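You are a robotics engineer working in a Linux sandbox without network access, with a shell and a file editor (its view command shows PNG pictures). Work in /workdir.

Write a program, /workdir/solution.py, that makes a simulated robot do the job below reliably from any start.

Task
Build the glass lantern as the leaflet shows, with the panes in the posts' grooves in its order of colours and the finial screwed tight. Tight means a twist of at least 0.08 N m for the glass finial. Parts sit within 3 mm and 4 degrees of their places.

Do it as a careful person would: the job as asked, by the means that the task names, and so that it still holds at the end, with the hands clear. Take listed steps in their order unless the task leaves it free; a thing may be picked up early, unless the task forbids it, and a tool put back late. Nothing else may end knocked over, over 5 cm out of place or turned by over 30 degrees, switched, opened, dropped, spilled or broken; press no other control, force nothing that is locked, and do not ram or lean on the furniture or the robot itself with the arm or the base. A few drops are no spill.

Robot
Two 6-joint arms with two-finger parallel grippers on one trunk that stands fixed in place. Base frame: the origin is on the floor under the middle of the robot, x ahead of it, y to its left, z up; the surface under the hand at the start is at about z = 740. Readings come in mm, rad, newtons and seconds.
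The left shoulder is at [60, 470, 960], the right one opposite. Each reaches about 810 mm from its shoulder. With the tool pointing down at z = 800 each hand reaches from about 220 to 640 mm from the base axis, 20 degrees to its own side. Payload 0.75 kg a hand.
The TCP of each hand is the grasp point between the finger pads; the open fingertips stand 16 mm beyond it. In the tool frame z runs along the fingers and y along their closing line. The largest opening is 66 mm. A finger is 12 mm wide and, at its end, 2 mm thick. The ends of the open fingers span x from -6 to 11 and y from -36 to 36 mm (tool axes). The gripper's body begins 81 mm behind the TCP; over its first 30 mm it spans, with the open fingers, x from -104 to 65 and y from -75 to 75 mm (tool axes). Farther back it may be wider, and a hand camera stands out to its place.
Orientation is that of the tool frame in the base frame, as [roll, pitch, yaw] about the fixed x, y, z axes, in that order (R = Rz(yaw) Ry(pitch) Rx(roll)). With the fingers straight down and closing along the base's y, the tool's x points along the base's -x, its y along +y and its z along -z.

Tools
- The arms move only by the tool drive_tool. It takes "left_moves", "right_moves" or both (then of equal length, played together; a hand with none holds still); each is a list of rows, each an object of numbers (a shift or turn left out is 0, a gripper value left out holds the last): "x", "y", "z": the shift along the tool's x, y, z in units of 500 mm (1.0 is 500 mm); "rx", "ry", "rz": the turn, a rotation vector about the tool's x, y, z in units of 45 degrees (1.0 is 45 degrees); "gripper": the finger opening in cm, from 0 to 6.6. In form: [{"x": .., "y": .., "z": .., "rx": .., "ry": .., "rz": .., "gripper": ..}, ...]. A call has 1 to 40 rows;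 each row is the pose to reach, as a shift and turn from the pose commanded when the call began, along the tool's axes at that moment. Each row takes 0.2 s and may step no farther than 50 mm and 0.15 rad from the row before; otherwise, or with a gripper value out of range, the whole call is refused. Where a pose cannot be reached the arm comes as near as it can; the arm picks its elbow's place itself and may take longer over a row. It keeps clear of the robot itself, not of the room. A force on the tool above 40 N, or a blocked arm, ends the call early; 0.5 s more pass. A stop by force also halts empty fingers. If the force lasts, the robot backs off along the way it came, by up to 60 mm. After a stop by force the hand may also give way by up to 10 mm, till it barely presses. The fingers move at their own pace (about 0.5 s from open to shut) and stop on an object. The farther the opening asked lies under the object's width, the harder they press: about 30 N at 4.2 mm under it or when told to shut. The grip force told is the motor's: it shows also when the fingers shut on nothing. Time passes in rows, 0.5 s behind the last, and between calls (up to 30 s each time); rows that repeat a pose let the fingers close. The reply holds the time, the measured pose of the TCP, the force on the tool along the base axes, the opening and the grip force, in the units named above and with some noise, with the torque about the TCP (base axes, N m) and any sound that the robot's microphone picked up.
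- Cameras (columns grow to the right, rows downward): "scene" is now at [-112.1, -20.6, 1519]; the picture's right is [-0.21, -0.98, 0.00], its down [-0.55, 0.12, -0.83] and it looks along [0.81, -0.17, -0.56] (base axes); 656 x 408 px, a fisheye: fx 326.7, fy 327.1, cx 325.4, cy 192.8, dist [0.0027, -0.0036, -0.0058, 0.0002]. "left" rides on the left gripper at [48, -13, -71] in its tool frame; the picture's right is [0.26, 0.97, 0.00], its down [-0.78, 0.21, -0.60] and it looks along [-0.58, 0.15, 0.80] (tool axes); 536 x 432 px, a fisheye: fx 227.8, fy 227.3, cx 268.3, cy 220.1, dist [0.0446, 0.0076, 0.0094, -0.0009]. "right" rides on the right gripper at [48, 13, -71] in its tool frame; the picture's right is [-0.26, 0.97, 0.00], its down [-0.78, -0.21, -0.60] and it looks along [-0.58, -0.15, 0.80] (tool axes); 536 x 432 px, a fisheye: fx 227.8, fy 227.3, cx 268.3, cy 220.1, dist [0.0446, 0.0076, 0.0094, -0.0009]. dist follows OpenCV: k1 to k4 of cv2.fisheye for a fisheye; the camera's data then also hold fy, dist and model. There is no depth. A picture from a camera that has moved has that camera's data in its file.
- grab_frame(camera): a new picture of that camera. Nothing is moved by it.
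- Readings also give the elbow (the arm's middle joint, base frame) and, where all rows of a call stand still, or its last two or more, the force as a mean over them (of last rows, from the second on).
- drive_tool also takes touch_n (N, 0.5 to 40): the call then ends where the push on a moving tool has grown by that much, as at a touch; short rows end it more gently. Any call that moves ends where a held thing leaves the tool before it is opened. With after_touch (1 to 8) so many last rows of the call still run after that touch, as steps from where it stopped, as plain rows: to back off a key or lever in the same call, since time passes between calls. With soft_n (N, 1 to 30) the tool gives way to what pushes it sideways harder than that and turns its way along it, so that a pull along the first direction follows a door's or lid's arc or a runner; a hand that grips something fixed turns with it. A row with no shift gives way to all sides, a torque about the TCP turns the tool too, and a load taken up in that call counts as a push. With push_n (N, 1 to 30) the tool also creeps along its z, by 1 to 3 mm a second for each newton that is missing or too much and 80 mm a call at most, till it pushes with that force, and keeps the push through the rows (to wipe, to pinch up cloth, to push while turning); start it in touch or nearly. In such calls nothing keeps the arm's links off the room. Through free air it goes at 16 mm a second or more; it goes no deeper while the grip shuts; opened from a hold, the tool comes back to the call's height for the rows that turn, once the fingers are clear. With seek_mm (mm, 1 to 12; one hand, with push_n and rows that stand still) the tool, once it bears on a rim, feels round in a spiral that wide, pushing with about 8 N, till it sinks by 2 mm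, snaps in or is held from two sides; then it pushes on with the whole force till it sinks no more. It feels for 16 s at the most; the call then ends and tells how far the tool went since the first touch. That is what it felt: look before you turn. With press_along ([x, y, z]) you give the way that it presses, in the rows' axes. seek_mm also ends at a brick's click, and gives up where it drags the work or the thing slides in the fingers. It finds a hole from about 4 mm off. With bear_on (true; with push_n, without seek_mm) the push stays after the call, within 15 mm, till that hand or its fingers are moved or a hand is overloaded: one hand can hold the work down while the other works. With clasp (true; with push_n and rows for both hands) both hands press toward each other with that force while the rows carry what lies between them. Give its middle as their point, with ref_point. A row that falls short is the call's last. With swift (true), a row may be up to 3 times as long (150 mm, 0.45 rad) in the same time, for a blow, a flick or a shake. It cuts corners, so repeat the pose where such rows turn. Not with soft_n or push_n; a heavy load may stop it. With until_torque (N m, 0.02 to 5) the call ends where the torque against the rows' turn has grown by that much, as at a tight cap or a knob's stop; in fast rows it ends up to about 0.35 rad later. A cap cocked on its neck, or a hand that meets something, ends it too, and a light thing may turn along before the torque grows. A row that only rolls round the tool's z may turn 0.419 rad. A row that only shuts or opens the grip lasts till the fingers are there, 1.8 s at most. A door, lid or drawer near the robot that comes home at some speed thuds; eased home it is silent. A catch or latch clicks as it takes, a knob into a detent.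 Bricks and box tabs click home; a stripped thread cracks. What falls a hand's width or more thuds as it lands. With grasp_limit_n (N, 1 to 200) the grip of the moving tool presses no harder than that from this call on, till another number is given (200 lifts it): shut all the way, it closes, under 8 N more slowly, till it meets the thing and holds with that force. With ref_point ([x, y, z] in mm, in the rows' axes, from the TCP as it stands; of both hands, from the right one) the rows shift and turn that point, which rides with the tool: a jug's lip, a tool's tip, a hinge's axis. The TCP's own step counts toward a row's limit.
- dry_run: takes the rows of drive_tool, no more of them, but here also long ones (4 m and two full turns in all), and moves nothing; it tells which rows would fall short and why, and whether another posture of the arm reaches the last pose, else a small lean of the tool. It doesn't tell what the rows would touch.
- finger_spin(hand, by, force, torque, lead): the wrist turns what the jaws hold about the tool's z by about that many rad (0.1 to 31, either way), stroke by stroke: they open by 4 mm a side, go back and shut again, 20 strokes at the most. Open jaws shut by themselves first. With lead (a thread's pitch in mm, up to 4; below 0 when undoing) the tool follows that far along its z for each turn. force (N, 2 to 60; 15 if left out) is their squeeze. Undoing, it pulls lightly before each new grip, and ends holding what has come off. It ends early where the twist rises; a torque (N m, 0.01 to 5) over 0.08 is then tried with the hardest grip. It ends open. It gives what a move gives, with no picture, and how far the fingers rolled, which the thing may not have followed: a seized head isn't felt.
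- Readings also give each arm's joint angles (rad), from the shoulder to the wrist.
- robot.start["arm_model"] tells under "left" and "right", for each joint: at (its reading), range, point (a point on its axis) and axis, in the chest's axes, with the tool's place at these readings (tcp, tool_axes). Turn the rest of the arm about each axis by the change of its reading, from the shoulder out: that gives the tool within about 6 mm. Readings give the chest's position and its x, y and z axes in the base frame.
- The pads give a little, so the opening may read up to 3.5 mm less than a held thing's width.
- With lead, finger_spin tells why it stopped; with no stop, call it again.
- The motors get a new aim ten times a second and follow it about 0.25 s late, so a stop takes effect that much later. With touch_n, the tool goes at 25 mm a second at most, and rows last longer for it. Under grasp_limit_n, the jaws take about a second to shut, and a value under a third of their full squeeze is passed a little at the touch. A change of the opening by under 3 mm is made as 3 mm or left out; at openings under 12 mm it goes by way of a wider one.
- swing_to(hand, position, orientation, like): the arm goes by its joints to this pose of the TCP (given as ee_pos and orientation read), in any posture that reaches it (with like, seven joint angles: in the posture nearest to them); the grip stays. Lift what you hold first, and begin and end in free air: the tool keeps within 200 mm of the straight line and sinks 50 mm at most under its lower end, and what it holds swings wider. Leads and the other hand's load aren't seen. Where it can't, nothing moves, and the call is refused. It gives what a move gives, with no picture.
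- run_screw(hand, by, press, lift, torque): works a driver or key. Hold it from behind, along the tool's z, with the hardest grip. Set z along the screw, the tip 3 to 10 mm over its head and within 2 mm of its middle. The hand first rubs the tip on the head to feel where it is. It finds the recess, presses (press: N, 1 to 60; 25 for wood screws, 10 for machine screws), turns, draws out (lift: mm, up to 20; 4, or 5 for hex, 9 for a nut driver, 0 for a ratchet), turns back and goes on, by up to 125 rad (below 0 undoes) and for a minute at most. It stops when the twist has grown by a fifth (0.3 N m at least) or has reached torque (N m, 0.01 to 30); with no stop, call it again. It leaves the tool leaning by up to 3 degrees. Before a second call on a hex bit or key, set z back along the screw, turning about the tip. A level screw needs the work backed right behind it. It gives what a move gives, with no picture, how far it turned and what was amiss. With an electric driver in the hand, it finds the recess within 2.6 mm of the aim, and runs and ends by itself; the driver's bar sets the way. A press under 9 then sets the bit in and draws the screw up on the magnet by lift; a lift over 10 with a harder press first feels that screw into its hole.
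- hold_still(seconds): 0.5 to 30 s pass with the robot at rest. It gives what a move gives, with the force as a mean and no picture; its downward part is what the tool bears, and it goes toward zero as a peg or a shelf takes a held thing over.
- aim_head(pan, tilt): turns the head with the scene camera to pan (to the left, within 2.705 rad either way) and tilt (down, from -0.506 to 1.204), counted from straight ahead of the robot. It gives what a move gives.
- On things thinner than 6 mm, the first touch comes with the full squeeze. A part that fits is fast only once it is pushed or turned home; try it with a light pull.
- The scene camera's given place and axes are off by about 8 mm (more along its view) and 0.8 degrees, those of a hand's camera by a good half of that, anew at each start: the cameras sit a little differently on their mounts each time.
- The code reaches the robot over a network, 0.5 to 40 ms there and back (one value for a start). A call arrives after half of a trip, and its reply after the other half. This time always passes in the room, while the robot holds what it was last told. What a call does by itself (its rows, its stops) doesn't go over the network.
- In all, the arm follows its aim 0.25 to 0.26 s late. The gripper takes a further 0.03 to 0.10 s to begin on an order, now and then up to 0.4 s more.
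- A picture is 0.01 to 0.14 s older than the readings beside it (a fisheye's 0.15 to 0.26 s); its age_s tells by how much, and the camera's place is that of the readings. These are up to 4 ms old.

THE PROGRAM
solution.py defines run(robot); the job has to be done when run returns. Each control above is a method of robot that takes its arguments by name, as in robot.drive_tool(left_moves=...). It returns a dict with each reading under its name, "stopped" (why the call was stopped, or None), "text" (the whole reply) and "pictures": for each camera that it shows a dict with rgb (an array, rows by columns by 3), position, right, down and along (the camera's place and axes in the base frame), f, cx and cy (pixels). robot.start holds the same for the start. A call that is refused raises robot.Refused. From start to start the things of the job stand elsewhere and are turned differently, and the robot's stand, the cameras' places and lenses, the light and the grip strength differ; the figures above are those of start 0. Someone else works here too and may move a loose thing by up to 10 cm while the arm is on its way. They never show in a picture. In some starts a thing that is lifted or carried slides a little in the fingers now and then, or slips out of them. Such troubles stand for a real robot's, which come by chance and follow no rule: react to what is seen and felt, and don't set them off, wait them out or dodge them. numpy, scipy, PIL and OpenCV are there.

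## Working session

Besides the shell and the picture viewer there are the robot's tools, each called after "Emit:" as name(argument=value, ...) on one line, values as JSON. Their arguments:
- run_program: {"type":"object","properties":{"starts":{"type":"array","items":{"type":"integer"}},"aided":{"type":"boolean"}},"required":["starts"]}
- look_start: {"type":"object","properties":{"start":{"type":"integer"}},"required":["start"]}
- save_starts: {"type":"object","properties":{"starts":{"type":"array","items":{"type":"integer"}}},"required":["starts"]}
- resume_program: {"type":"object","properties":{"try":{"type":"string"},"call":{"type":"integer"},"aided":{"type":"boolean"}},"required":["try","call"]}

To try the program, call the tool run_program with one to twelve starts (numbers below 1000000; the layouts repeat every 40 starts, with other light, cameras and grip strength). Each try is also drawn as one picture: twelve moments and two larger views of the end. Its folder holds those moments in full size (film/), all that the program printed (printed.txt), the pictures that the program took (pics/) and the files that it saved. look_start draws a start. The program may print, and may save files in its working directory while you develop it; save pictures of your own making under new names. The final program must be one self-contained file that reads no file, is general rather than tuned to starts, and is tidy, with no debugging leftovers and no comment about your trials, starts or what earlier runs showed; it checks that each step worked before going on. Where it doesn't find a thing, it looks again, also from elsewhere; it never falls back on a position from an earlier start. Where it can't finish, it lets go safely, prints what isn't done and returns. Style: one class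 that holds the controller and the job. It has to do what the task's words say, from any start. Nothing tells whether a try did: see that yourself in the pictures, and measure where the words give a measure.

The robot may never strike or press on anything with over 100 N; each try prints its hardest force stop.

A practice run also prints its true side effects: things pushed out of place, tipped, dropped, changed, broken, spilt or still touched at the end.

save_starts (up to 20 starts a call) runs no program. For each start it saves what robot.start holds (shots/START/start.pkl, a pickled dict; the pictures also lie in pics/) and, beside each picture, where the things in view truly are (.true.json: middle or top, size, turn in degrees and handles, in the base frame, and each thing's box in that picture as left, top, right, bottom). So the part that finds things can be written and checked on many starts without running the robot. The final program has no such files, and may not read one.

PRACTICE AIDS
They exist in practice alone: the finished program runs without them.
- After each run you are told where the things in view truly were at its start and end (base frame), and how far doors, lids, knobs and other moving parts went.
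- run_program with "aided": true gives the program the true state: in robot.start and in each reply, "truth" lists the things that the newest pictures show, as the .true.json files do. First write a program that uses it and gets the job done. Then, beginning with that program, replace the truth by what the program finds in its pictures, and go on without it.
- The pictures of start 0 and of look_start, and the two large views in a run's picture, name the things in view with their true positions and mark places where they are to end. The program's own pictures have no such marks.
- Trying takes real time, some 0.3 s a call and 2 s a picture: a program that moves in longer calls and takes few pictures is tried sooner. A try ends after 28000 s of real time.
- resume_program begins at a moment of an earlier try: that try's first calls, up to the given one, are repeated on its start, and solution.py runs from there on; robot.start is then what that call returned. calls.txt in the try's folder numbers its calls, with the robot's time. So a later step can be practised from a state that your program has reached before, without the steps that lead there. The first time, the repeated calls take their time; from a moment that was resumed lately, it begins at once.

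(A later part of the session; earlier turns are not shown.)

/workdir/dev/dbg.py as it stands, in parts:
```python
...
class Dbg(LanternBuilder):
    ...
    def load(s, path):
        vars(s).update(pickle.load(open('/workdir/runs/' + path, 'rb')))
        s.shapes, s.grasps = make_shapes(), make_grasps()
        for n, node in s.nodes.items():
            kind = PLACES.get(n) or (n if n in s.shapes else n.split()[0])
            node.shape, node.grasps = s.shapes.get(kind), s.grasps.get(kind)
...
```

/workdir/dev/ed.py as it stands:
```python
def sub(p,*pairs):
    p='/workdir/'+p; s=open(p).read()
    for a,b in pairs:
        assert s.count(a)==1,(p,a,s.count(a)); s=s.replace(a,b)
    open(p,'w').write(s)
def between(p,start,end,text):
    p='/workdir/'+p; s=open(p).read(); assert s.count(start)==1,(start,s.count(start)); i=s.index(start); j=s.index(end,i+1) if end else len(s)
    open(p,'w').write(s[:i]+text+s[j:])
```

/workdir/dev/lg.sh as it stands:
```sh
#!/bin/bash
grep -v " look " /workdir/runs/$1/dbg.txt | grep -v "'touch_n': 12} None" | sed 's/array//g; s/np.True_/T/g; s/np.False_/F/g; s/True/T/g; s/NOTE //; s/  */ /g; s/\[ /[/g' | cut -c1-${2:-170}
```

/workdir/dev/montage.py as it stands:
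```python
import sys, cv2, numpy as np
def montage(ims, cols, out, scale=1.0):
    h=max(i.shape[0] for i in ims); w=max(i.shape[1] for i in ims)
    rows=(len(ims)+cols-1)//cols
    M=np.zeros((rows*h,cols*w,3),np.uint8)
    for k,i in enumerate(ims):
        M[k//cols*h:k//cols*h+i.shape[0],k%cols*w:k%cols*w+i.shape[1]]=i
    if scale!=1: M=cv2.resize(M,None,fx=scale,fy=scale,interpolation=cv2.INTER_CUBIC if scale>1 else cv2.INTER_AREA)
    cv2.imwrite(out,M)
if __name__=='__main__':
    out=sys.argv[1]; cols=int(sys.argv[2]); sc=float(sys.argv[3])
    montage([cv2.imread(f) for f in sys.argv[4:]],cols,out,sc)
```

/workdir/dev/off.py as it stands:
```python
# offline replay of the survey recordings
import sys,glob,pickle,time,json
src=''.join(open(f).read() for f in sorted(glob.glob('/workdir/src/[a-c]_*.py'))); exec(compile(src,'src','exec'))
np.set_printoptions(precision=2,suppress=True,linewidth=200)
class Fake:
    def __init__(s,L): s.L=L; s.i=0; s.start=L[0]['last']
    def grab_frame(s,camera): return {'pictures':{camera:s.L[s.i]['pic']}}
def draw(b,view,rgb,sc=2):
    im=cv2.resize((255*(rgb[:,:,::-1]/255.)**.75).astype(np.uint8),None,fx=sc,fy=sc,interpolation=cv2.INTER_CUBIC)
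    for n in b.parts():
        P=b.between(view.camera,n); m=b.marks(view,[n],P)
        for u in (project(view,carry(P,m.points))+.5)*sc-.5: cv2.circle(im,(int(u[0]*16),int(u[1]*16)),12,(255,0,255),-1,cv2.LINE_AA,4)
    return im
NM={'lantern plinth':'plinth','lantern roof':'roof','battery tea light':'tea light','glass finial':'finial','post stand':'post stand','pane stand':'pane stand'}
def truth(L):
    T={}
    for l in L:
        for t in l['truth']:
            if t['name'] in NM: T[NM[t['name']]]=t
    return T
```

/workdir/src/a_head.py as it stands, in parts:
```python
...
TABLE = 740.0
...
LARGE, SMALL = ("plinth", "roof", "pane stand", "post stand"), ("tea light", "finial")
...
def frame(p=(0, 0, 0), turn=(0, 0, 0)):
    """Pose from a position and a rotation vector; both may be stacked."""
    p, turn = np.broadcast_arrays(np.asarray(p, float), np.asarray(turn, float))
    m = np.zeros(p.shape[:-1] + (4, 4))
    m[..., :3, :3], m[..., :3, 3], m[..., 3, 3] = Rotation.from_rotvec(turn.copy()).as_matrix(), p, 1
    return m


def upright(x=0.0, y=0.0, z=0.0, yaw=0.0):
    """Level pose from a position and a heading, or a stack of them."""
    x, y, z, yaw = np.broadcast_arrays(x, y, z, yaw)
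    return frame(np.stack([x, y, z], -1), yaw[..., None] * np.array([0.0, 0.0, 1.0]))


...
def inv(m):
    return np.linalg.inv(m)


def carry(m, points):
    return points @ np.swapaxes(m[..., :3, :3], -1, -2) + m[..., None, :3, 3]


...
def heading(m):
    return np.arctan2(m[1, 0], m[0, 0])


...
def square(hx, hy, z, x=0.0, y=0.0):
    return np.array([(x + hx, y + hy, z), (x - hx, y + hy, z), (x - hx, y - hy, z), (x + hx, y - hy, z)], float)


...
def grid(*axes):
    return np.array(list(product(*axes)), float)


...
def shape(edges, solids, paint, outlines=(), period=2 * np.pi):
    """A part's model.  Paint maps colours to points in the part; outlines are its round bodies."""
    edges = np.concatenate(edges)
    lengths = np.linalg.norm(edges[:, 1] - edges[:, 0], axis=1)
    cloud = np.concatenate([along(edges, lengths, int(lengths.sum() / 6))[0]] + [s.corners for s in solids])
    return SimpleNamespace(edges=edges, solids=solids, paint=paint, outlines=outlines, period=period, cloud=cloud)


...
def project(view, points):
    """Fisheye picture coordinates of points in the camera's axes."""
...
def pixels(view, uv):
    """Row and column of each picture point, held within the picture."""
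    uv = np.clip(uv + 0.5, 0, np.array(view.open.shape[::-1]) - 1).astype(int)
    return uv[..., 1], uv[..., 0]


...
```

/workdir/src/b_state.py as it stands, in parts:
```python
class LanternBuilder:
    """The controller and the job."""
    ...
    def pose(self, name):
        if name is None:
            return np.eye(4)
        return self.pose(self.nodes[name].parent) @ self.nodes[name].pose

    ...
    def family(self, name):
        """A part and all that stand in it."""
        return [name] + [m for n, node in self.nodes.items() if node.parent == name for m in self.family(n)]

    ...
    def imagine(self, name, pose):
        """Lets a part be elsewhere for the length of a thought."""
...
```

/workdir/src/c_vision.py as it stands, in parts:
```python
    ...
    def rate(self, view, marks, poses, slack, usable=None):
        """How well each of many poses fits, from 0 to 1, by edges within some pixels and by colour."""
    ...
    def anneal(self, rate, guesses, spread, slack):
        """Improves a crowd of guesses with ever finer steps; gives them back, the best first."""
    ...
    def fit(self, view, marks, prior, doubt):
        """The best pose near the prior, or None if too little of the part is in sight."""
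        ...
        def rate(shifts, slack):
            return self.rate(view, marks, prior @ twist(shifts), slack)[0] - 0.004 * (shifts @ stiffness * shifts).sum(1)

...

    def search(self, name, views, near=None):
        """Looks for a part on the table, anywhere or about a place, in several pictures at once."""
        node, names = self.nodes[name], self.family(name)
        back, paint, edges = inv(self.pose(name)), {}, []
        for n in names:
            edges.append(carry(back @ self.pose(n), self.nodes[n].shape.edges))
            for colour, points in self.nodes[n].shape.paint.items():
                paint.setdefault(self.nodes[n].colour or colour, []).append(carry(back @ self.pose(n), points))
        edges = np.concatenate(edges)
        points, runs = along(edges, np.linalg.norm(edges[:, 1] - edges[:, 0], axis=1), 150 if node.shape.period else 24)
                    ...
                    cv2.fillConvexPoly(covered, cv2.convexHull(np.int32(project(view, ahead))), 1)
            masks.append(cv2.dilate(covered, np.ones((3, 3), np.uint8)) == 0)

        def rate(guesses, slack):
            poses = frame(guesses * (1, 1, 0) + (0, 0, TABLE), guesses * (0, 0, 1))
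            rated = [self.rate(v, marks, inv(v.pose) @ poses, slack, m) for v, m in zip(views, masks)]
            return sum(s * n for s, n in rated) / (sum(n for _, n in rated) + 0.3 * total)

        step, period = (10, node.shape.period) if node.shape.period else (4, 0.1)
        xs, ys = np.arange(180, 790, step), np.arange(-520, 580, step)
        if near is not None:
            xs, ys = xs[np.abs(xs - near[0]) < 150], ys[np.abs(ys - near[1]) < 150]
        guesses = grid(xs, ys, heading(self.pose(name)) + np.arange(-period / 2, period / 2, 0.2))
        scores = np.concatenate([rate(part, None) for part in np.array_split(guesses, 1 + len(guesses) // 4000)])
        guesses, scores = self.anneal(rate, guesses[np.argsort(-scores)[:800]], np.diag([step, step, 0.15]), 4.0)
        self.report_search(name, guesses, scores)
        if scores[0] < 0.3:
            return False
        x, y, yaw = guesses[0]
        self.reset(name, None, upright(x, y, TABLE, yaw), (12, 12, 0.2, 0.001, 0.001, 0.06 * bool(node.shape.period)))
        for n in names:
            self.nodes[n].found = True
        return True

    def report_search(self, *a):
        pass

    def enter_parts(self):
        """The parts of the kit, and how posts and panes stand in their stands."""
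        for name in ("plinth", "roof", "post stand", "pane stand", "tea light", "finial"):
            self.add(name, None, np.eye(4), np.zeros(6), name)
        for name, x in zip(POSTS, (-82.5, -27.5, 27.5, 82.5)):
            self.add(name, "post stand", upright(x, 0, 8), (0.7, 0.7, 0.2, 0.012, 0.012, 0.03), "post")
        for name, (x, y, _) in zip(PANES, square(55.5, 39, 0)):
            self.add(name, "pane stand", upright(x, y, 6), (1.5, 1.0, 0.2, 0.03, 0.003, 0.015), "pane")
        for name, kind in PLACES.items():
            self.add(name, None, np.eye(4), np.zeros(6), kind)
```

```bash
cd /workdir; cat dev/o2.py dev/o3.py; ls tmp/sv*; grep -h "REPLY" runs/02[0-6]*/dbg.txt runs/019*/dbg.txt | grep -v "} None" | cut -c1-330 | awk '{ $1=""; $2=""; print }' | cut -c1-200 | sort | uniq -c | sort -rn | head -20
```

```text
from off import *
def go(s):
    L=pickle.load(open(f'/workdir/runs/007_start{s}/log.pkl','rb')); f=Fake(L); b=LanternBuilder(f); b.note=lambda *a:None; b.enter_parts(); T=truth(L)
    v=b.picture('scene'); views=[v]
    for n in LARGE:
        if b.search(n,[v]): b.match(v,b.family(n),1.0)
    for f.i in range(1,len(L)):
        l=L[f.i]; b.take(l['last']); views.append(b.look(l['cam']))
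    for v in views: v.colours={k:np.float16(c) for k,c in v.colours.items()}; v.gaps=np.float16(v.gaps)
    pickle.dump((views,{k:v for k,v in vars(b).items() if k not in('robot','note')},T),open(f'/workdir/tmp/sv{s}.pkl','wb'))
    return s,[ (v.camera[0],v.pose[:3,3].round()) for v in views]
if __name__=='__main__':
    from multiprocessing import Pool
    for r in Pool(2).imap(go,[45,49,56,58,59,60,67,71,77,79,81,82]): pass
    print(r)
from off import *
def go(s):
    views,st,T=pickle.load(open(f'/workdir/tmp/sv{s}.pkl','rb')); b=LanternBuilder.__new__(LanternBuilder); vars(b).update(st); b.note=lambda *a:None; out=''
    for v in views: v.colours={k:np.float32(c) for k,c in v.colours.items()}; v.gaps=np.float32(v.gaps)
    N=[n for n in LARGE if n in T]; off=np.mean([b.pose(n)[:2,3]-T[n]['centre'][:2] for n in N],0)
    for idx in ([0,1,2],[0,1,2,3,5,9]):
      V=[views[i] for i in idx]
      for n in SMALL:
        o=f'{s} {len(V)} {n[:3]}'; R=[]; kept=[v.open.copy() for v in V]
        for k in range(3):
            b.report_search=lambda n,g,sc: R.append((g[0],sc[0])); b.search(n,V); b.nodes[n].found=False; g,sc=R[-1]
            b.reset(n,None,upright(g[0],g[1],740),(3,3,.2,.001,.001,0)); e=np.linalg.norm(g[:2]-off-T[n]['centre'][:2]) if n in T else -1
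            Q=[]
            for v in V:
                pr=inv(v.pose)@b.pose(n); m=b.marks(v,[n],pr); f=b.fit(v,m,pr,np.diag(np.square([3,3,.5,.002,.002,.001]))) if m.share>.4 else None
                if f: Q.append((f.quality,f.colour,np.linalg.norm(pr[:3,3])))
            o+=f" | {'OK ' if 0<=e<15 else '   '}{sc:.2f} n{len(Q)} "+(f'q{np.mean([q[0] for q in Q]):.2f} c{np.mean([q[1] for q in Q]):.2f}' if Q else ' '*11)
            for v in V:
                P=carry(inv(v.pose)@b.pose(n),np.r_[circle(30,0),circle(30,40)]); 
                if (P[:,2]>5).all():
                    a=np.uint8(v.open); cv2.fillConvexPoly(a,cv2.convexHull(np.int32(project(v,P))),0); v.open=a>0
        for v,k in zip(V,kept): v.open=k
        out+=o+'\n'
    return out
if __name__=='__main__':
    from multiprocessing import Pool
    L=''.join(Pool(2).imap(go,[45,49,56,58,59,60,67,71,77,79,81,82])).split('\n'); print('\n'.join(sorted(L,key=lambda l:l[3:8])))
tmp/sv45.pkl
tmp/sv49.pkl
tmp/sv56.pkl
tmp/sv58.pkl
tmp/sv59.pkl
tmp/sv60.pkl
tmp/sv67.pkl
tmp/sv71.pkl
tmp/sv77.pkl
tmp/sv79.pkl
tmp/sv81.pkl
tmp/sv82.pkl
      2   REPLY drive_tool {'until_torque': 0.15} stopped in row 4 (right hand): the torque grew by the amount asked; the commanded pose is now the measured one | right joints allow a turn about the tool's z 
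      2   REPLY drive_tool {'until_torque': 0.15} stopped in row 28 (right hand): the torque grew by the amount asked; the commanded pose is now the measured one | right joints allow a turn about the tool's z
      1   REPLY finger_spin {'hand': 'right', 'by': 25, 'force': 15, 'torque': 0.12, 'lead': 1.0} the twist at the wrist rose to the torque asked for | fingers rolled: 7.714 strokes: 7 stopped: the twist at t
      1   REPLY drive_tool {} stopped in row 13 (left hand): the held thing left the tool; the commanded pose is now the measured one | left joints allow a turn about the tool's z of: [2.269, -3.665] stopped 
      1   REPLY drive_tool {'until_torque': 0.15} stopped in row 30 (right hand): the torque grew by the amount asked; the commanded pose is now the measured one | right joints allow a turn about the tool's z
      1   REPLY drive_tool {'until_torque': 0.15} stopped in row 3 (right hand): the torque grew by the amount asked; the commanded pose is now the measured one | right joints allow a turn about the tool's z 
      1   REPLY drive_tool {'until_torque': 0.15} stopped in row 3 (left hand): the torque grew by the amount asked; the commanded pose is now the measured one | left joints allow a turn about the tool's z of
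      1   REPLY drive_tool {'until_torque': 0.15} stopped in row 28 (left hand): the torque grew by the amount asked; the commanded pose is now the measured one | left joints allow a turn about the tool's z o
```

```bash
cd /workdir; cat dev/mock.py | head -80; cat dev/rv.py; cat dev/sh.py; cat dev/tr.py
```

```text
import sys,glob,json,pickle,time
src=''.join(open(f).read() for f in sorted(glob.glob('/workdir/src/[a-z]_*.py'))); exec(compile(src,'src','exec'))
np.set_printoptions(precision=2,suppress=True,linewidth=200)
L=json.load(open('/workdir/dev/layouts.json'))
ST=pickle.load(open('/workdir/shots/0/start.pkl','rb'))
def mock(k):
    b=LanternBuilder(SimpleNamespace(start=ST)); b.enter_parts(); T=[]; b.front=(0,245.)
    for t in L[str(k)]:
        if not any(u['name']==t['name'] and np.linalg.norm(np.subtract(u['centre'],t['centre']))<8 for u in T): T.append(t)
    P=lambda t: upright(*t['centre'][:2],t['foot_top_z'][0],np.radians(t['yaw'])); f=lambda s:[t for t in T if s in t['name']]
    for n,s in (('plinth','plinth'),('roof','roof'),('tea light','light'),('finial','finial')): b.nodes[n].pose=P(f(s)[0]) if f(s) else upright(620,-100,740)
    ps=sorted(f('corner post'),key=lambda t:t['centre'][1]); c=np.array([t['centre'] for t in ps]); d=c[-1]-c[0]
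    b.nodes['post stand'].pose=upright(*c.mean(0)[:2],740,np.arctan2(d[1],d[0]))
    for n,t in zip(POSTS,ps): b.nodes[n].pose=inv(b.pose('post stand'))@P(t)
    ps=f('lantern pane'); b.nodes['pane stand'].pose=upright(*np.mean([t['centre'] for t in ps],0)[:2],740,np.radians(ps[0]['yaw']))
    for n,t in zip(PANES,ps): b.nodes[n].pose=inv(b.pose('pane stand'))@P(t); b.nodes[n].colour=t['name'].split()[0]
    for n in b.nodes.values(): n.found=n.shape is not None
    for n in PLACES: b.nodes[n].found=False
    return b
def tilt(p): return np.arccos(np.clip(-p.grasp[2,2],-1,1))
# reload a recorded look offline
import sys,glob,json,pickle,time
src=''.join(open(f).read() for f in sorted(glob.glob('/workdir/src/[a-z]_*.py'))); exec(compile(src,'src','exec'))
np.set_printoptions(precision=2,suppress=True,linewidth=200)
ST=pickle.load(open('/workdir/shots/0/start.pkl','rb'))
def deg(d): return np.r_[d[:3],np.degrees(d[3:])]
def load(run,i,after=False):
    d=pickle.load(open(f'/workdir/runs/{run}/v{i:03d}.pkl','rb')); s=pickle.loads(d['before'])
    b=LanternBuilder(SimpleNamespace(start=ST,grab_frame=lambda camera:{'pictures':{camera:d['data']}})); vars(b).update(s)
    for n,node in b.nodes.items():
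        kind=n if n in b.shapes else n.split()[0]; node.shape,node.grasps=b.shapes.get(kind),b.grasps.get(kind)
        if after: node.pose=inv(d['poses'][node.parent])@d['poses'][n] if node.parent else d['poses'][n]
    b.log=[]; b.report=lambda v,n,m,ft,seen: b.log.append(f"{n} {len(m.points)} q{ft.quality:.2f} c{ft.colour:.2f} s{ft.surprise:.0f}{'' if seen else ' NO'}")
    b.note=lambda *a: b.log.append(' '.join(str(deg(x).round(1) if np.shape(x)==(6,) else round(x,2) if isinstance(x,float) else x) for x in a))
    b.d=d; return b,d['camera']
def draw(b,view,sc=2,crop=None,names=None,gamma=.7):
    im=cv2.resize((255*(b.d['data']['rgb'][:,:,::-1]/255.)**gamma).astype(np.uint8),None,fx=sc,fy=sc,interpolation=cv2.INTER_CUBIC)
    for n in b.parts() if names is None else names:
        P=b.between(view.camera,n); m=b.marks(view,[n],P)
        for u in (project(view,carry(P,m.points))+.5)*sc-.5: cv2.circle(im,(int(u[0]*16),int(u[1]*16)),12,(255,0,255),-1,cv2.LINE_AA,4)
    if isinstance(crop,tuple):
        n,z,r=crop; c=project(view,carry(b.between(view.camera,n),np.array([[0,0,z]])))[0]; c=np.clip(c,r,np.array(view.open.shape[::-1])-r).astype(int); crop=[*(c-r),*(c+r)]
    if crop: im=np.ascontiguousarray(im[int(crop[1]*sc):int(crop[3]*sc),int(crop[0]*sc):int(crop[2]*sc)])
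    return im
from montage import montage
def show(ims,cols): montage(ims,cols,'/workdir/tmp/m.png')
# sh.py run cols scale [crop x0,y0,x1,y1] ids... : overlays
import sys,pickle,cv2,numpy as np
from montage import montage
run,cols,sc=sys.argv[1],int(sys.argv[2]),float(sys.argv[3]); ims=[]; crop=None; raw=False
for a in sys.argv[4:]:
    if a=='raw': raw=not raw; continue
    if ',' in a: crop=[int(x) for x in a.split(',')]; continue
    d=pickle.load(open(f'/workdir/runs/{run}/v{int(a):03d}.pkl','rb'))
    im=cv2.resize((255*(d['data']['rgb'][:,:,::-1]/255.)**.7).astype(np.uint8),None,fx=sc,fy=sc,interpolation=cv2.INTER_CUBIC)
    if not raw:
        for u in (d['pts']+.5)*sc-.5: cv2.circle(im,(int(u[0]*16),int(u[1]*16)),10,(255,0,255),-1,cv2.LINE_AA,4)
    if crop: im=np.ascontiguousarray(im[int(crop[1]*sc):int(crop[3]*sc),int(crop[0]*sc):int(crop[2]*sc)])
    cv2.putText(im,a,(4,16),0,.6,(0,255,255),2); ims.append(im)
montage(ims,cols,'/workdir/tmp/m.png')
# tr.py run name key first last : estimate against truth, relative to the plinth
import sys,pickle,numpy as np
np.set_printoptions(precision=1,suppress=True,linewidth=200)
H={'post':64.5,'pane':56.5,'roof':25.5,'tea':19,'finial':14}
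def err(run,i,n):
    d=pickle.load(open(f'/workdir/runs/{run}/v{i:03d}.pkl','rb')); T=d['truth']; P=d['poses']
    key={'post':'corner post','pane':'lantern pane','tea':'light'}.get(n.split()[0],n)
    e=(P[n]@[0,0,H[n.split()[0]],1])[:3]; c=[t for t in T if key in t['name']]
    if not c: return None
    t=min(c,key=lambda t:np.linalg.norm(e-t['centre'])); pl=[t for t in T if 'plinth' in t['name']]
    cam=P[d['camera']][:3,:3]; o=e-t['centre']
    r=o-(P['plinth'][:3,3]+[0,0,15]-pl[0]['centre']) if pl else o*np.nan
    return o,r,r@cam,np.degrees(np.arccos(P[n][2,2].clip(-1,1))),t['tilt'],d
if __name__=='__main__':
  run,n=sys.argv[1:3]
  for i in range(int(sys.argv[3]),int(sys.argv[4])+1):
    r=err(run,i,n)
    if r: d=r[5]; print(i,d['camera'],'abs',r[0],'rel',r[1],'cam',r[2],round(r[3],1),r[4],'inhand',(np.linalg.inv(d['poses'][d['camera']+' tool'])@d['poses'][n]@[0,0,108,1])[:3] if d['camera']!='scene' else '')
```

```bash
cd /workdir/dev; cat > /tmp/e1.py <<'EOF'
from ed import *
between('src/c_vision.py','        step, period = (10, node.shape.period)','    def enter_parts(self):','''        step, period = (10, node.shape.period) if node.shape.period else (4, 0.1)
        guesses = grid(np.arange(180, 760, step), np.arange(-520, 580, step),
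                       heading(self.pose(name)) + np.arange(-period / 2, period / 2, 0.2))
        scores = np.concatenate([rate(part, None) for part in np.array_split(guesses, 1 + len(guesses) // 4000)])
        guesses, finds = guesses[np.argsort(-scores)], []
        for _ in range(2 if node.shape.period else 4):
            x, y, yaw = self.anneal(rate, guesses[:800], np.diag([step, step, 0.15]), 4.0)[0][0]
            finds.append(upright(x, y, TABLE, yaw))
            guesses = guesses[np.hypot(guesses[:, 0] - x, guesses[:, 1] - y) > 35]
        likeness = [self.likeness(name, views, pose) for pose in finds]
        self.report_search(name, finds, likeness)
        return finds[np.argmax(likeness)], max(likeness)

    def likeness(self, name, views, pose):
        """How well edges and colours show the part in this pose, from 0 to 2, over the pictures that have it in sight."""
        doubt, marks = np.diag(np.square((4, 4, 1, 0.004, 0.004, 0.02))), []
        with self.imagine(name, pose):
            for view in views:
                prior = inv(view.pose) @ pose
                shown = self.marks(view, self.family(name), prior)
                if shown.share > 0.4 and (fit := self.fit(view, shown, prior, doubt)):
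                    marks.append(fit.quality + fit.colour)
        return sum(marks) / (len(marks) + 0.05)

    def report_search(self, *a):
        pass

''')
sub('src/c_vision.py',('''    def search(self, name, views, near=None):
        """Looks for a part on the table, anywhere or about a place, in several pictures at once."""''','''    def search(self, name, views):
        """The likeliest pose of a part on the table by several pictures at once, and its likeness there."""'''))
EOF
cp ../src/c_vision.py /tmp/c_old.py; PYTHONPATH=. python /tmp/e1.py
cat > o4.py <<'EOF'
from off import *
import time
def go(s):
    views,st,T=pickle.load(open(f'/workdir/tmp/sv{s}.pkl','rb')); b=LanternBuilder.__new__(LanternBuilder); vars(b).update(st); b.note=lambda *a:None; out=''
    for v in views: v.colours={k:np.float32(c) for k,c in v.colours.items()}; v.gaps=np.float32(v.gaps)
    N=[n for n in LARGE if n in T]; off=np.mean([b.pose(n)[:2,3]-T[n]['centre'][:2] for n in N],0)
    for idx,names in (([0],LARGE),([0,1,2],LARGE[:2]),([0,1,2,3,5,9],SMALL)):
      V=[views[i] for i in idx]
      for n in names:
        R=[]; b.report_search=lambda n,g,sc: R.extend(zip(g,sc)); t=time.time(); b.search(n,V); o=f'{s} {len(V)} {n[:3]} {time.time()-t:.1f}s'
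        for g,sc in R:
            e=np.linalg.norm(g[:2,3]-off-T[n]['centre'][:2]) if n in T else np.linalg.norm(g[:2,3]-b.pose(n)[:2,3]) if n in LARGE else -1
            o+=f" | {'OK ' if 0<=e<20 else '   '}{sc:.2f}"
        out+=o+'\n'
    return out
if __name__=='__main__':
    from multiprocessing import Pool
    L=''.join(Pool(2).imap(go,[45,49,56,58,59,60,67,71,77,79,81,82])).split('\n'); print('\n'.join(sorted(L,key=lambda l:l[3:8])))
EOF
time python o4.py
```

```text
45 1 pan 0.4s | OK 1.63 |    1.07
49 1 pan 0.5s | OK 1.60 |    1.29
56 1 pan 0.4s | OK 1.59 |    1.57
58 1 pan 0.4s | OK 1.60 |    1.38
59 1 pan 0.4s | OK 1.61 |    1.08
60 1 pan 0.4s | OK 1.61 |    1.31
67 1 pan 0.4s | OK 1.58 | OK 1.57
71 1 pan 0.4s | OK 1.62 |    1.38
77 1 pan 0.4s | OK 1.52 | OK 1.50
79 1 pan 0.4s | OK 1.59 | OK 1.58
81 1 pan 0.4s | OK 1.56 |    1.33
82 1 pan 0.4s | OK 1.57 |    1.34
45 1 pli 0.2s | OK 1.75 |    1.20
49 1 pli 0.3s | OK 1.79 | OK 1.78
56 1 pli 0.2s | OK 1.76 | OK 1.74
58 1 pli 0.2s | OK 1.78 | OK 1.28
59 1 pli 0.2s | OK 1.75 |    1.15
60 1 pli 0.2s | OK 1.72 | OK 1.13
67 1 pli 0.2s | OK 1.74 | OK 1.72
71 1 pli 0.2s | OK 1.74 |    1.21
77 1 pli 0.2s | OK 1.74 |    1.21
79 1 pli 0.2s | OK 1.77 |    1.43
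81 1 pli 0.2s | OK 1.74 |    1.32
82 1 pli 0.2s | OK 1.77 | OK 1.31
45 1 pos 0.6s | OK 1.46 |    1.05
49 1 pos 0.6s | OK 1.55 |    1.35
56 1 pos 0.5s | OK 1.29 |    1.10
58 1 pos 0.5s | OK 1.35 |    1.09
59 1 pos 0.5s | OK 1.43 |    1.22
60 1 pos 0.5s | OK 1.40 |    1.16
67 1 pos 0.5s | OK 1.34 |    1.01
71 1 pos 0.5s | OK 1.34 |    1.28
77 1 pos 0.5s | OK 1.45 |    1.43
79 1 pos 0.5s | OK 1.50 |    1.31
81 1 pos 0.5s | OK 1.35 |    1.23
82 1 pos 0.5s | OK 1.45 |    1.12
45 1 roo 0.2s | OK 1.65 |    1.23
49 1 roo 0.2s | OK 1.62 |    0.99
56 1 roo 0.2s | OK 1.60 |    1.01
58 1 roo 0.2s | OK 1.54 |    1.05
59 1 roo 0.2s | OK 1.66 |    0.94
60 1 roo 0.2s | OK 1.66 |    1.15
67 1 roo 0.2s | OK 1.60 |    1.03
71 1 roo 0.2s | OK 1.57 |    1.17
77 1 roo 0.2s | OK 1.65 |    1.09
79 1 roo 0.2s | OK 1.52 |    1.19
81 1 roo 0.2s | OK 1.60 |    1.23
82 1 roo 0.2s | OK 1.51 |    0.93
45 3 pli 0.7s | OK 1.46 |    1.12
49 3 pli 0.7s | OK 1.78 |    1.27
56 3 pli 0.6s | OK 1.52 |    1.14
58 3 pli 0.5s | OK 1.80 |    1.15
59 3 pli 0.6s | OK 1.52 |    1.05
60 3 pli 0.6s | OK 1.43 |    0.90
67 3 pli 0.5s | OK 1.77 |    1.77
71 3 pli 0.6s | OK 1.79 |    1.41
77 3 pli 0.6s | OK 1.71 | OK 1.33
79 3 pli 0.6s | OK 1.75 |    1.17
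81 3 pli 0.5s | OK 1.77 | OK 1.74
82 3 pli 0.6s | OK 1.76 | OK 1.60
45 3 roo 0.5s | OK 1.57 |    1.06
49 3 roo 0.5s | OK 1.67 |    1.02
56 3 roo 0.5s | OK 1.64 |    0.86
58 3 roo 0.5s | OK 1.54 |    1.24
59 3 roo 0.5s | OK 1.49 | OK 1.49
60 3 roo 0.5s | OK 1.72 | OK 1.70
67 3 roo 0.5s | OK 1.71 |    0.96
71 3 roo 0.5s | OK 1.72 | OK 1.57
77 3 roo 0.5s | OK 1.70 | OK 1.38
79 3 roo 0.5s | OK 1.61 |    0.91
81 3 roo 0.5s | OK 1.64 |    1.24
82 3 roo 0.5s | OK 1.60 |    1.34
45 6 fin 0.5s | OK 1.75 |    0.98 |    0.93 |    1.00
49 6 fin 0.5s | OK 1.68 |    1.16 |    0.91 |    1.02
56 6 fin 0.5s | OK 1.75 |    1.01 |    0.98 |    0.84
58 6 fin 0.5s | OK 1.81 |    0.72 |    0.64 |    0.70
59 6 fin 0.5s | OK 1.77 |    0.80 |    1.11 |    0.74
60 6 fin 0.5s | OK 1.46 |    0.86 |    0.94 |    1.30
67 6 fin 0.5s | OK 1.81 |    0.89 |    1.01 |    0.69
71 6 fin 0.5s | OK 1.80 |    1.07 |    0.88 |    0.60
77 6 fin 0.5s | OK 1.73 |    0.97 |    0.90 |    0.71
79 6 fin 0.5s | OK 1.75 |    0.68 |    0.63 |    0.54
81 6 fin 0.5s | OK 1.73 |    0.91 |    0.78 |    0.78
82 6 fin 0.5s | OK 1.72 |    0.82 |    0.79 |    1.21
45 6 tea 0.6s | OK 1.61 |    0.89 |    0.92 |    0.98
49 6 tea 0.6s | OK 1.40 |    0.87 |    0.82 |    0.87
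56 6 tea 0.6s | OK 1.61 |    1.01 |    0.88 |    0.86
58 6 tea 0.6s | OK 1.52 |    0.91 |    0.93 |    0.85
59 6 tea 0.6s | OK 1.62 |    0.83 |    0.92 |    0.99
60 6 tea 0.6s | OK 1.57 |    0.78 |    0.90 |    0.88
67 6 tea 0.6s | OK 1.64 |    0.88 |    0.90 |    0.90
71 6 tea 0.6s | OK 1.57 |    0.88 |    0.83 |    0.90
77 6 tea 0.6s | OK 1.57 |    0.91 |    0.87 |    0.85
79 6 tea 0.6s | OK 1.34 |    0.82 |    1.05 |    0.91
81 6 tea 0.7s | OK 1.50 |    0.87 |    0.75 |    0.80
82 6 tea 0.7s | OK 1.66 |    0.97 |    0.96 |    0.94
real	0m23.199s
user	0m43.150s
sys	0m1.954s
```

```bash
cd /workdir; for r in 026_start200 026_start204 026_start213 026_start209; do echo $r; dev/lg.sh $r 120 | grep -E "seated|SETBACK|search" | cut -d' ' -f2- | sed 's/ F .*//' ; done
```

```text
026_start200
9s] search plinth [492.1 11. 0.3] 0.59
9s] search roof [357.1 291.8 -0.8] 0.64
9s] search pane stand [522.3 -238.1 1. ] 0.57
9s] search post stand [505.9 262.6 -1.4] 0.5
9s] search tea light [339.6 -102.5 0.1] 0.64
9s] search finial [302.2 57.7 -0.2] 0.63
113s] seated tea light [0.9 0.7 0.8 0.1 -0.4 0.3]
156s] seated post 3 [0.3 0.4 -1.2 0.3 0.2 0.6]
192s] seated post 0 [-0.2 0.2 -0.9 -0.1 -0.2 0.3]
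235s] seated post 1 [0.2 -0.5 -1.3 -0.3 0.1 0.1]
272s] seated post 2 [0.6 0.2 -1.2 0.1 -0.3 0.2]
330s] seated pane 1 [-1.3 -0.1 -1. -0.3 0.6 -0.2]
462s] SETBACK the pane 2 is not seen where it should be
522s] seated pane 2 [0.8 -0.2 -1.5 0.1 -0.1 0.4]
575s] seated pane 0 [-0.3 -0.4 -0.7 0.1 -0.1 0.1]
624s] seated pane 3 [-0.4 0.6 0.1 0. 0.1 -0.6]
683s] seated roof [-0.5 1. 0.4 0.1 -0.3 0.3]
026_start204
9s] search plinth [519.4 21. 0.5] 0.59
9s] search roof [358.1 254.4 0.6] 0.63
9s] search pane stand [430.5 -210.2 -1.5] 0.54
9s] search post stand [533.3 268. 1.2] 0.49
9s] search tea light [298.9 -167.6 -0. ] 0.39
9s] search finial [348.2 -42.8 -0. ] 0.54
131s] seated tea light [0.4 1.6 0.1 0.8 0. -0.2]
179s] seated post 1 [0.1 -0.4 -1.1 -0.3 -0.2 -0.1]
216s] seated post 0 [0.4 0.4 0. -0.1 0.3 -1.4]
251s] seated post 2 [-0. -0.7 -0.5 -0. -0. 0.4]
288s] seated post 3 [-1. -0.3 -0.4 0.2 -0.2 0.6]
345s] seated pane 3 [0.8 -0.4 -0.7 -0.1 -0.2 -0.1]
428s] seated pane 0 [1.1 1.5 -0.9 0.1 -0.3 -0.3]
476s] seated pane 2 [-0.1 -0.4 -0.6 0.1 0.5 -0.8]
522s] seated pane 1 [0.9 -0.6 -1. -0.2 -0.1 0.1]
566s] seated roof [-0.5 0.4 0.5 -0.1 -0.4 -0. ]
026_start213
9s] search plinth [376.8 13.2 -0.6] 0.57
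9s] search roof [388. 295.4 -0.8] 0.64
9s] search pane stand [547.1 -215.6 1.5] 0.57
9s] search post stand [563.3 194.3 -1.3] 0.53
9s] search tea light [408. -247.1 -0.1] 0.65
9s] search finial [332.7 -265.2 0.1] 0.63
89s] seated tea light [0.4 1.1 0.5 0.1 -0.2 -0.8]
138s] seated post 0 [0.1 -0. -0.8 0.1 -0.1 -0.1]
176s] seated post 3 [0.1 -0.2 -0.5 0.3 -0.2 0.5]
217s] seated post 2 [-0.2 -1.1 -0.9 -0.5 -0.2 0.3]
256s] seated post 1 [0.4 -0.7 -0.5 0. 0. 0.2]
307s] seated pane 1 [0.2 0.5 -0.4 -0.2 -0.3 0.1]
354s] seated pane 2 [-0.9 -1.1 -0.1 -0.1 0.5 -0.1]
399s] seated pane 0 [-0.1 0.3 0. -0.1 -0. 0.6]
512s] seated pane 3 [0.4 -0.4 0.5 0.2 -0.3 0.3]
557s] seated roof [-0.9 0.3 1.6 0. -0.2 -0. ]
026_start209
6s] search plinth [388.9 10.1 -0. ] 0.39
6s] search roof [362.6 182.3 0.1] 0.39
6s] search pane stand [512.4 -239.9 -1.6] 0.4
6s] search post stand [561.8 195.2 -1.4] 0.38
6s] search tea light [689.1 165.3 -0.1] 0.37
6s] search finial [718. -35.1 -0.1] 0.47
50s] SETBACK the next part is out of reach
61s] SETBACK the next part is out of reach F
61s] SETBACK the next part is out of reach F
61s] search tea light [638.1 -212. -0.2] 0.5
134s] seated tea light [0.9 1.1 1. 0.8 -0.3 -0.1]
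264s] SETBACK the post 3 does not go in
392s] SETBACK the post 3 does not go in
516s] SETBACK the post 3 does not go in
657s] SETBACK the post 3 does not go in
783s] SETBACK the post 3 does not go in
```

```bash
cd /workdir; ls runs/026_start209/pics | head -8; ls runs/026_start200/pics | head -4; head -12 runs/026_start209/calls.txt | cut -c1-150; grep " look " runs/026_start209/dbg.txt | head -8 | cut -c1-220; python - <<'EOF'
import cv2,glob,numpy as np
a=[cv2.imread(sorted(glob.glob(f'/workdir/runs/026_start{s}/pics/*scene.png'))[1 if len(glob.glob(f'/workdir/runs/026_start{s}/pics/000*scene.png')) else 0]) for s in (209,200)]
cv2.imwrite('/workdir/tmp/m.png',np.hstack(a))
EOF
```

```text
000_left.json
000_left.png
000_right.json
000_right.png
000_scene.json
000_scene.png
005_scene.json
005_scene.png
000_left.json
000_left.png
000_right.json
000_right.png
1 2.6 s drive_tool
2 5.2 s drive_tool
3 6.4 s aim_head
4 6.4 s grab_frame
5 7.8 s grab_frame
6 8.3 s grab_frame
7 13.0 s drive_tool
8 13.0 s grab_frame
9 17.2 s drive_tool
10 21.4 s drive_tool
11 21.4 s grab_frame
12 24.8 s drive_tool
[5 6s] look 2 left plinth 128 q0.89 c0.12 s1, roof 150 q0.69 c0.20 s0, pane stand 241 q0.73 c0.37 s0, post stand 296 q0.83 c0.25 s3, left tool 200 q0.94 c0.50 s12, plinth 280 q0.78 c0.86 s1, plinth 128 q0.85 c0.90 s1, ro
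[6 6s] look 3 right right tool 200 q0.93 c0.50 s7, plinth 315 q0.67 c0.80 s9, plinth 111 q0.79 c0.90 s1, roof 52 q0.72 c0.95 s2, pane stand 316 q0.71 c0.81 s4, post stand 112 q0.61 c0.59 s1
[8 13s] look 4 right plinth 132 q0.68 c0.76 s6, pane stand 334 q0.71 c0.77 s8, tea light 33 q0.32 c0.52 s4 NO, finial 13 q0.53 c0.50 s0
[11 21s] look 5 left plinth 209 q0.73 c0.78 s7, plinth 161 q0.86 c0.39 s0, pane stand 138 q0.85 c0.70 s4, post stand 304 q0.80 c0.94 s10, tea light 47 q0.32 c0.39 s3 NO
[13 25s] look 6 left post stand 377 q0.79 c0.92 s8, tea light 33 q0.67 c0.36 s8
[15 31s] look 7 left plinth 447 q0.84 c0.68 s2, pane stand 280 q0.64 c0.72 s1
[17 33s] look 8 left plinth 322 q0.90 c0.74 s2, pane stand 271 q0.64 c0.76 s2
[19 35s] look 9 left plinth 289 q0.85 c0.74 s2, pane stand 244 q0.62 c0.80 s1
```

View /workdir/tmp/m.png

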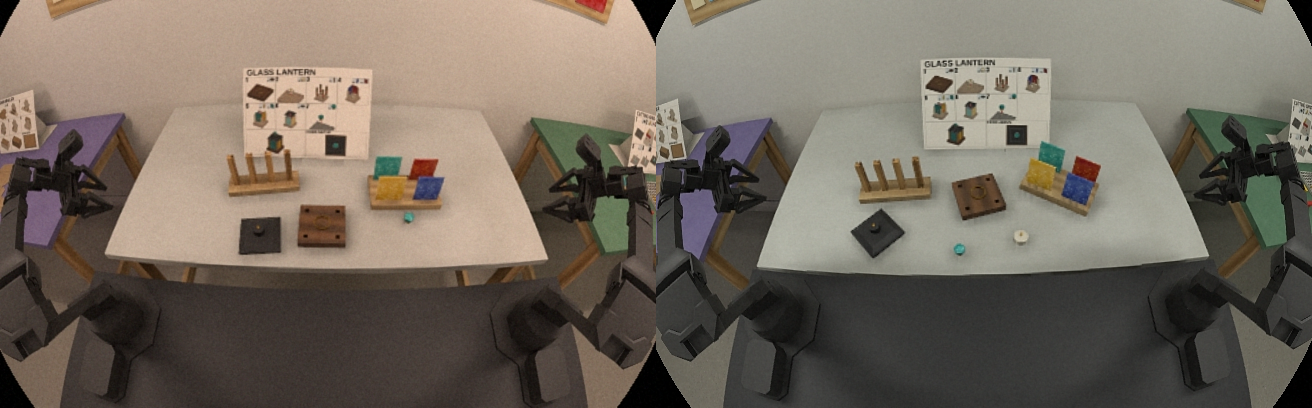

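```bash
cd /workdir; ls shots | wc -l; cat > dev/w1.py <<'EOF'
import cv2,glob,json,numpy as np,sys
src=''.join(open(f).read() for f in sorted(glob.glob('/workdir/src/[a-z]_*.py'))); exec(compile(src,'src','exec'))
np.set_printoptions(precision=2,suppress=True,linewidth=200)
import pickle
def both(data):
    rgb=cv2.GaussianBlur(np.float32(data['rgb']),(0,0),.6)
    view=SimpleNamespace(dist=data["dist"], focal=np.array([data["f"], data["fy"]]),centre=np.array([data["cx"], data["cy"]]))
    rows, columns = np.mgrid[:rgb.shape[0], :rgb.shape[1]]
    view.open = np.hypot(columns - data["cx"], rows - data["cy"]) < 1.13 * data["f"]
    view.open[:4], view.open[-4:], view.open[:, :4], view.open[:, -4:] = False, False, False, False
    pose=frame(data['position'],Rotation.from_matrix(np.c_[data["right"], data["down"], data["along"]]).as_rotvec())
    plain = rgb[view.open & (rgb.max(2) < 1.25 * rgb.min(2))]
    old = np.median(plain[plain[:, 1] > 0.6 * np.percentile(plain[:, 1], 95)], axis=0)
    at=pixels(view,project(view,carry(inv(pose),grid(np.arange(270,650,10),np.arange(-450,451,10),(TABLE,)))))
    table=rgb[at][view.open[at]]
    cast=np.median(table[table[:,2]>=np.median(table[:,2])],0); even=rgb/cast
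    plain = rgb[view.open & (even.max(2) < 1.15 * even.min(2))]
    new = np.median(plain[plain[:, 1] > 0.6 * np.percentile(plain[:, 1], 95)], axis=0)
    return old,new,cast,len(table)
R=[]
for f in sorted(glob.glob('/workdir/shots/*/start.pkl')):
    for c,d in pickle.load(open(f,'rb'))['pictures'].items(): R.append((f.split('/')[-2]+c,*both(d)))
for f in sorted(glob.glob('/workdir/runs/0[12]*/v*.pkl'))[::7]:
    d=pickle.load(open(f,'rb')); R.append((f.split('/',3)[-1]+d['camera'],*both(d['data'])))
t=lambda w: np.log([w[1],w[0]/w[1],w[1]/w[2]])
D=np.array([t(r[2])-t(r[1]) for r in R]); C=np.array([t(r[2]) for r in R]); print(len(R),'diff pct',np.percentile(D,[0,1,10,50,90,99,100],axis=0),'cast',np.percentile(C,[0,1,10,50,90,99,100],axis=0), min(r[4] for r in R))
for i in np.argsort(-np.abs(D*(.3,1,1)).max(1))[:22]: print(R[i])
EOF
python dev/w1.py
```

```text
60
454 diff pct [[-1.48 -0.   -0.  ]
 [-0.67 -0.   -0.  ]
 [-0.01 -0.   -0.  ]
 [ 0.    0.    0.  ]
 [ 0.    0.    0.  ]
 [ 0.    0.21  0.19]
 [ 0.83  0.26  0.29]] cast [[ 3.52 -0.11 -0.01]
 [ 4.29 -0.06  0.02]
 [ 4.89 -0.02  0.05]
 [ 5.02  0.03  0.08]
 [ 5.15  0.06  0.11]
 [ 5.25  0.22  0.29]
 [ 5.3   0.31  0.39]] 334
('026_start213/v147.pklright', array([152.87, 147.42, 136.17], dtype=float32), array([36.42, 33.71, 28.82], dtype=float32), array([142.37, 128.66, 100.52], dtype=float32), 1873)
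('026_start213/v140.pklleft', array([164.17, 156.55, 146.83], dtype=float32), array([177.01, 145.48, 102.36], dtype=float32), array([166.58, 143.35, 103.89], dtype=float32), 1711)
('018_start47/v028.pklleft', array([151.86, 144.92, 130.36], dtype=float32), array([98.42, 78.16, 53.08], dtype=float32), array([105.97,  87.08,  56.13], dtype=float32), 2223)
('016_start47/v021.pklleft', array([147.94, 140.72, 125.92], dtype=float32), array([91.14, 67.1 , 50.06], dtype=float32), array([113.58,  92.92,  65.34], dtype=float32), 2362)
('026_start209/v017.pklscene', array([81.83, 71.43, 68.34], dtype=float32), array([186.55, 163.  , 143.14], dtype=float32), array([190.42, 168.06, 148.28], dtype=float32), 3458)
('019_start53/v010.pklleft', array([137.68, 141.98, 135.02], dtype=float32), array([89.56, 72.66, 57.65], dtype=float32), array([116.5 , 105.26,  77.16], dtype=float32), 2379)
('018_start53/v010.pklleft', array([137.59, 141.89, 134.83], dtype=float32), array([89.22, 72.57, 57.76], dtype=float32), array([114.3 , 103.67,  76.9 ], dtype=float32), 2383)
('016_start47/v028.pklleft', array([156.83, 148.75, 135.  ], dtype=float32), array([96.38, 73.16, 55.89], dtype=float32), array([117.36,  95.69,  68.7 ], dtype=float32), 2328)
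('018_start47/v021.pklleft', array([142.69, 135.59, 122.41], dtype=float32), array([86.9 , 66.17, 50.17], dtype=float32), array([109.02,  89.22,  64.04], dtype=float32), 2300)
('021_start53/v121.pklright', array([145.  , 135.11, 122.64], dtype=float32), array([145.55, 118.19,  86.45], dtype=float32), array([124.9 , 105.33,  82.75], dtype=float32), 2742)
('026_start209/v024.pklright', array([159.05, 154.38, 144.08], dtype=float32), array([137.79, 113.58,  85.65], dtype=float32), array([138.22, 111.13,  90.47], dtype=float32), 2975)
('022_start53/v119.pklright', array([149.91, 139.97, 126.97], dtype=float32), array([150.3 , 122.7 ,  90.87], dtype=float32), array([129.14, 108.39,  86.27], dtype=float32), 2736)
('019_start45/v028.pklleft', array([153.38, 149.12, 136.64], dtype=float32), array([117.26,  93.82,  74.23], dtype=float32), array([140.62, 117.67,  89.76], dtype=float32), 1624)
('019_start45/v035.pklleft', array([162.89, 158.45, 145.06], dtype=float32), array([124.54,  99.84,  79.03], dtype=float32), array([152.08, 128.31,  97.61], dtype=float32), 1622)
('026_start209/v031.pklright', array([136.59, 132.73, 123.43], dtype=float32), array([111.33,  92.2 ,  71.31], dtype=float32), array([114.77, 100.47,  80.21], dtype=float32), 3029)
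('016_start45/v014.pklright', array([175.36, 169.56, 153.14], dtype=float32), array([118.92,  98.6 ,  74.07], dtype=float32), array([153.85, 138.25, 102.11], dtype=float32), 2778)
('016_start45/v035.pklleft', array([179.8 , 175.  , 160.21], dtype=float32), array([124.57, 102.12,  83.47], dtype=float32), array([163.06, 139.12, 111.59], dtype=float32), 1611)
('026_start204/v020.pklleft', array([132.86, 129.34, 118.04], dtype=float32), array([82.93, 75.74, 63.81], dtype=float32), array([114.99, 101.16,  84.11], dtype=float32), 2627)
('022_start53/v133.pklright', array([155.94, 146.88, 133.26], dtype=float32), array([129.11, 112.89,  91.42], dtype=float32), array([153.03, 135.34, 107.54], dtype=float32), 2503)
('026_start209/v038.pklright', array([151.88, 147.1 , 135.92], dtype=float32), array([125.92, 117.24, 105.02], dtype=float32), array([149.95, 136.42, 117.6 ], dtype=float32), 1848)
('28scene', array([179.42, 167.41, 151.06], dtype=float32), array([167.34, 154.33, 138.74], dtype=float32), array([192.19, 179.  , 161.83], dtype=float32), 3458)
('45scene', array([165.83, 158.13, 137.72], dtype=float32), array([157.41, 149.22, 129.85], dtype=float32), array([169.62, 162.39, 141.67], dtype=float32), 3458)
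```

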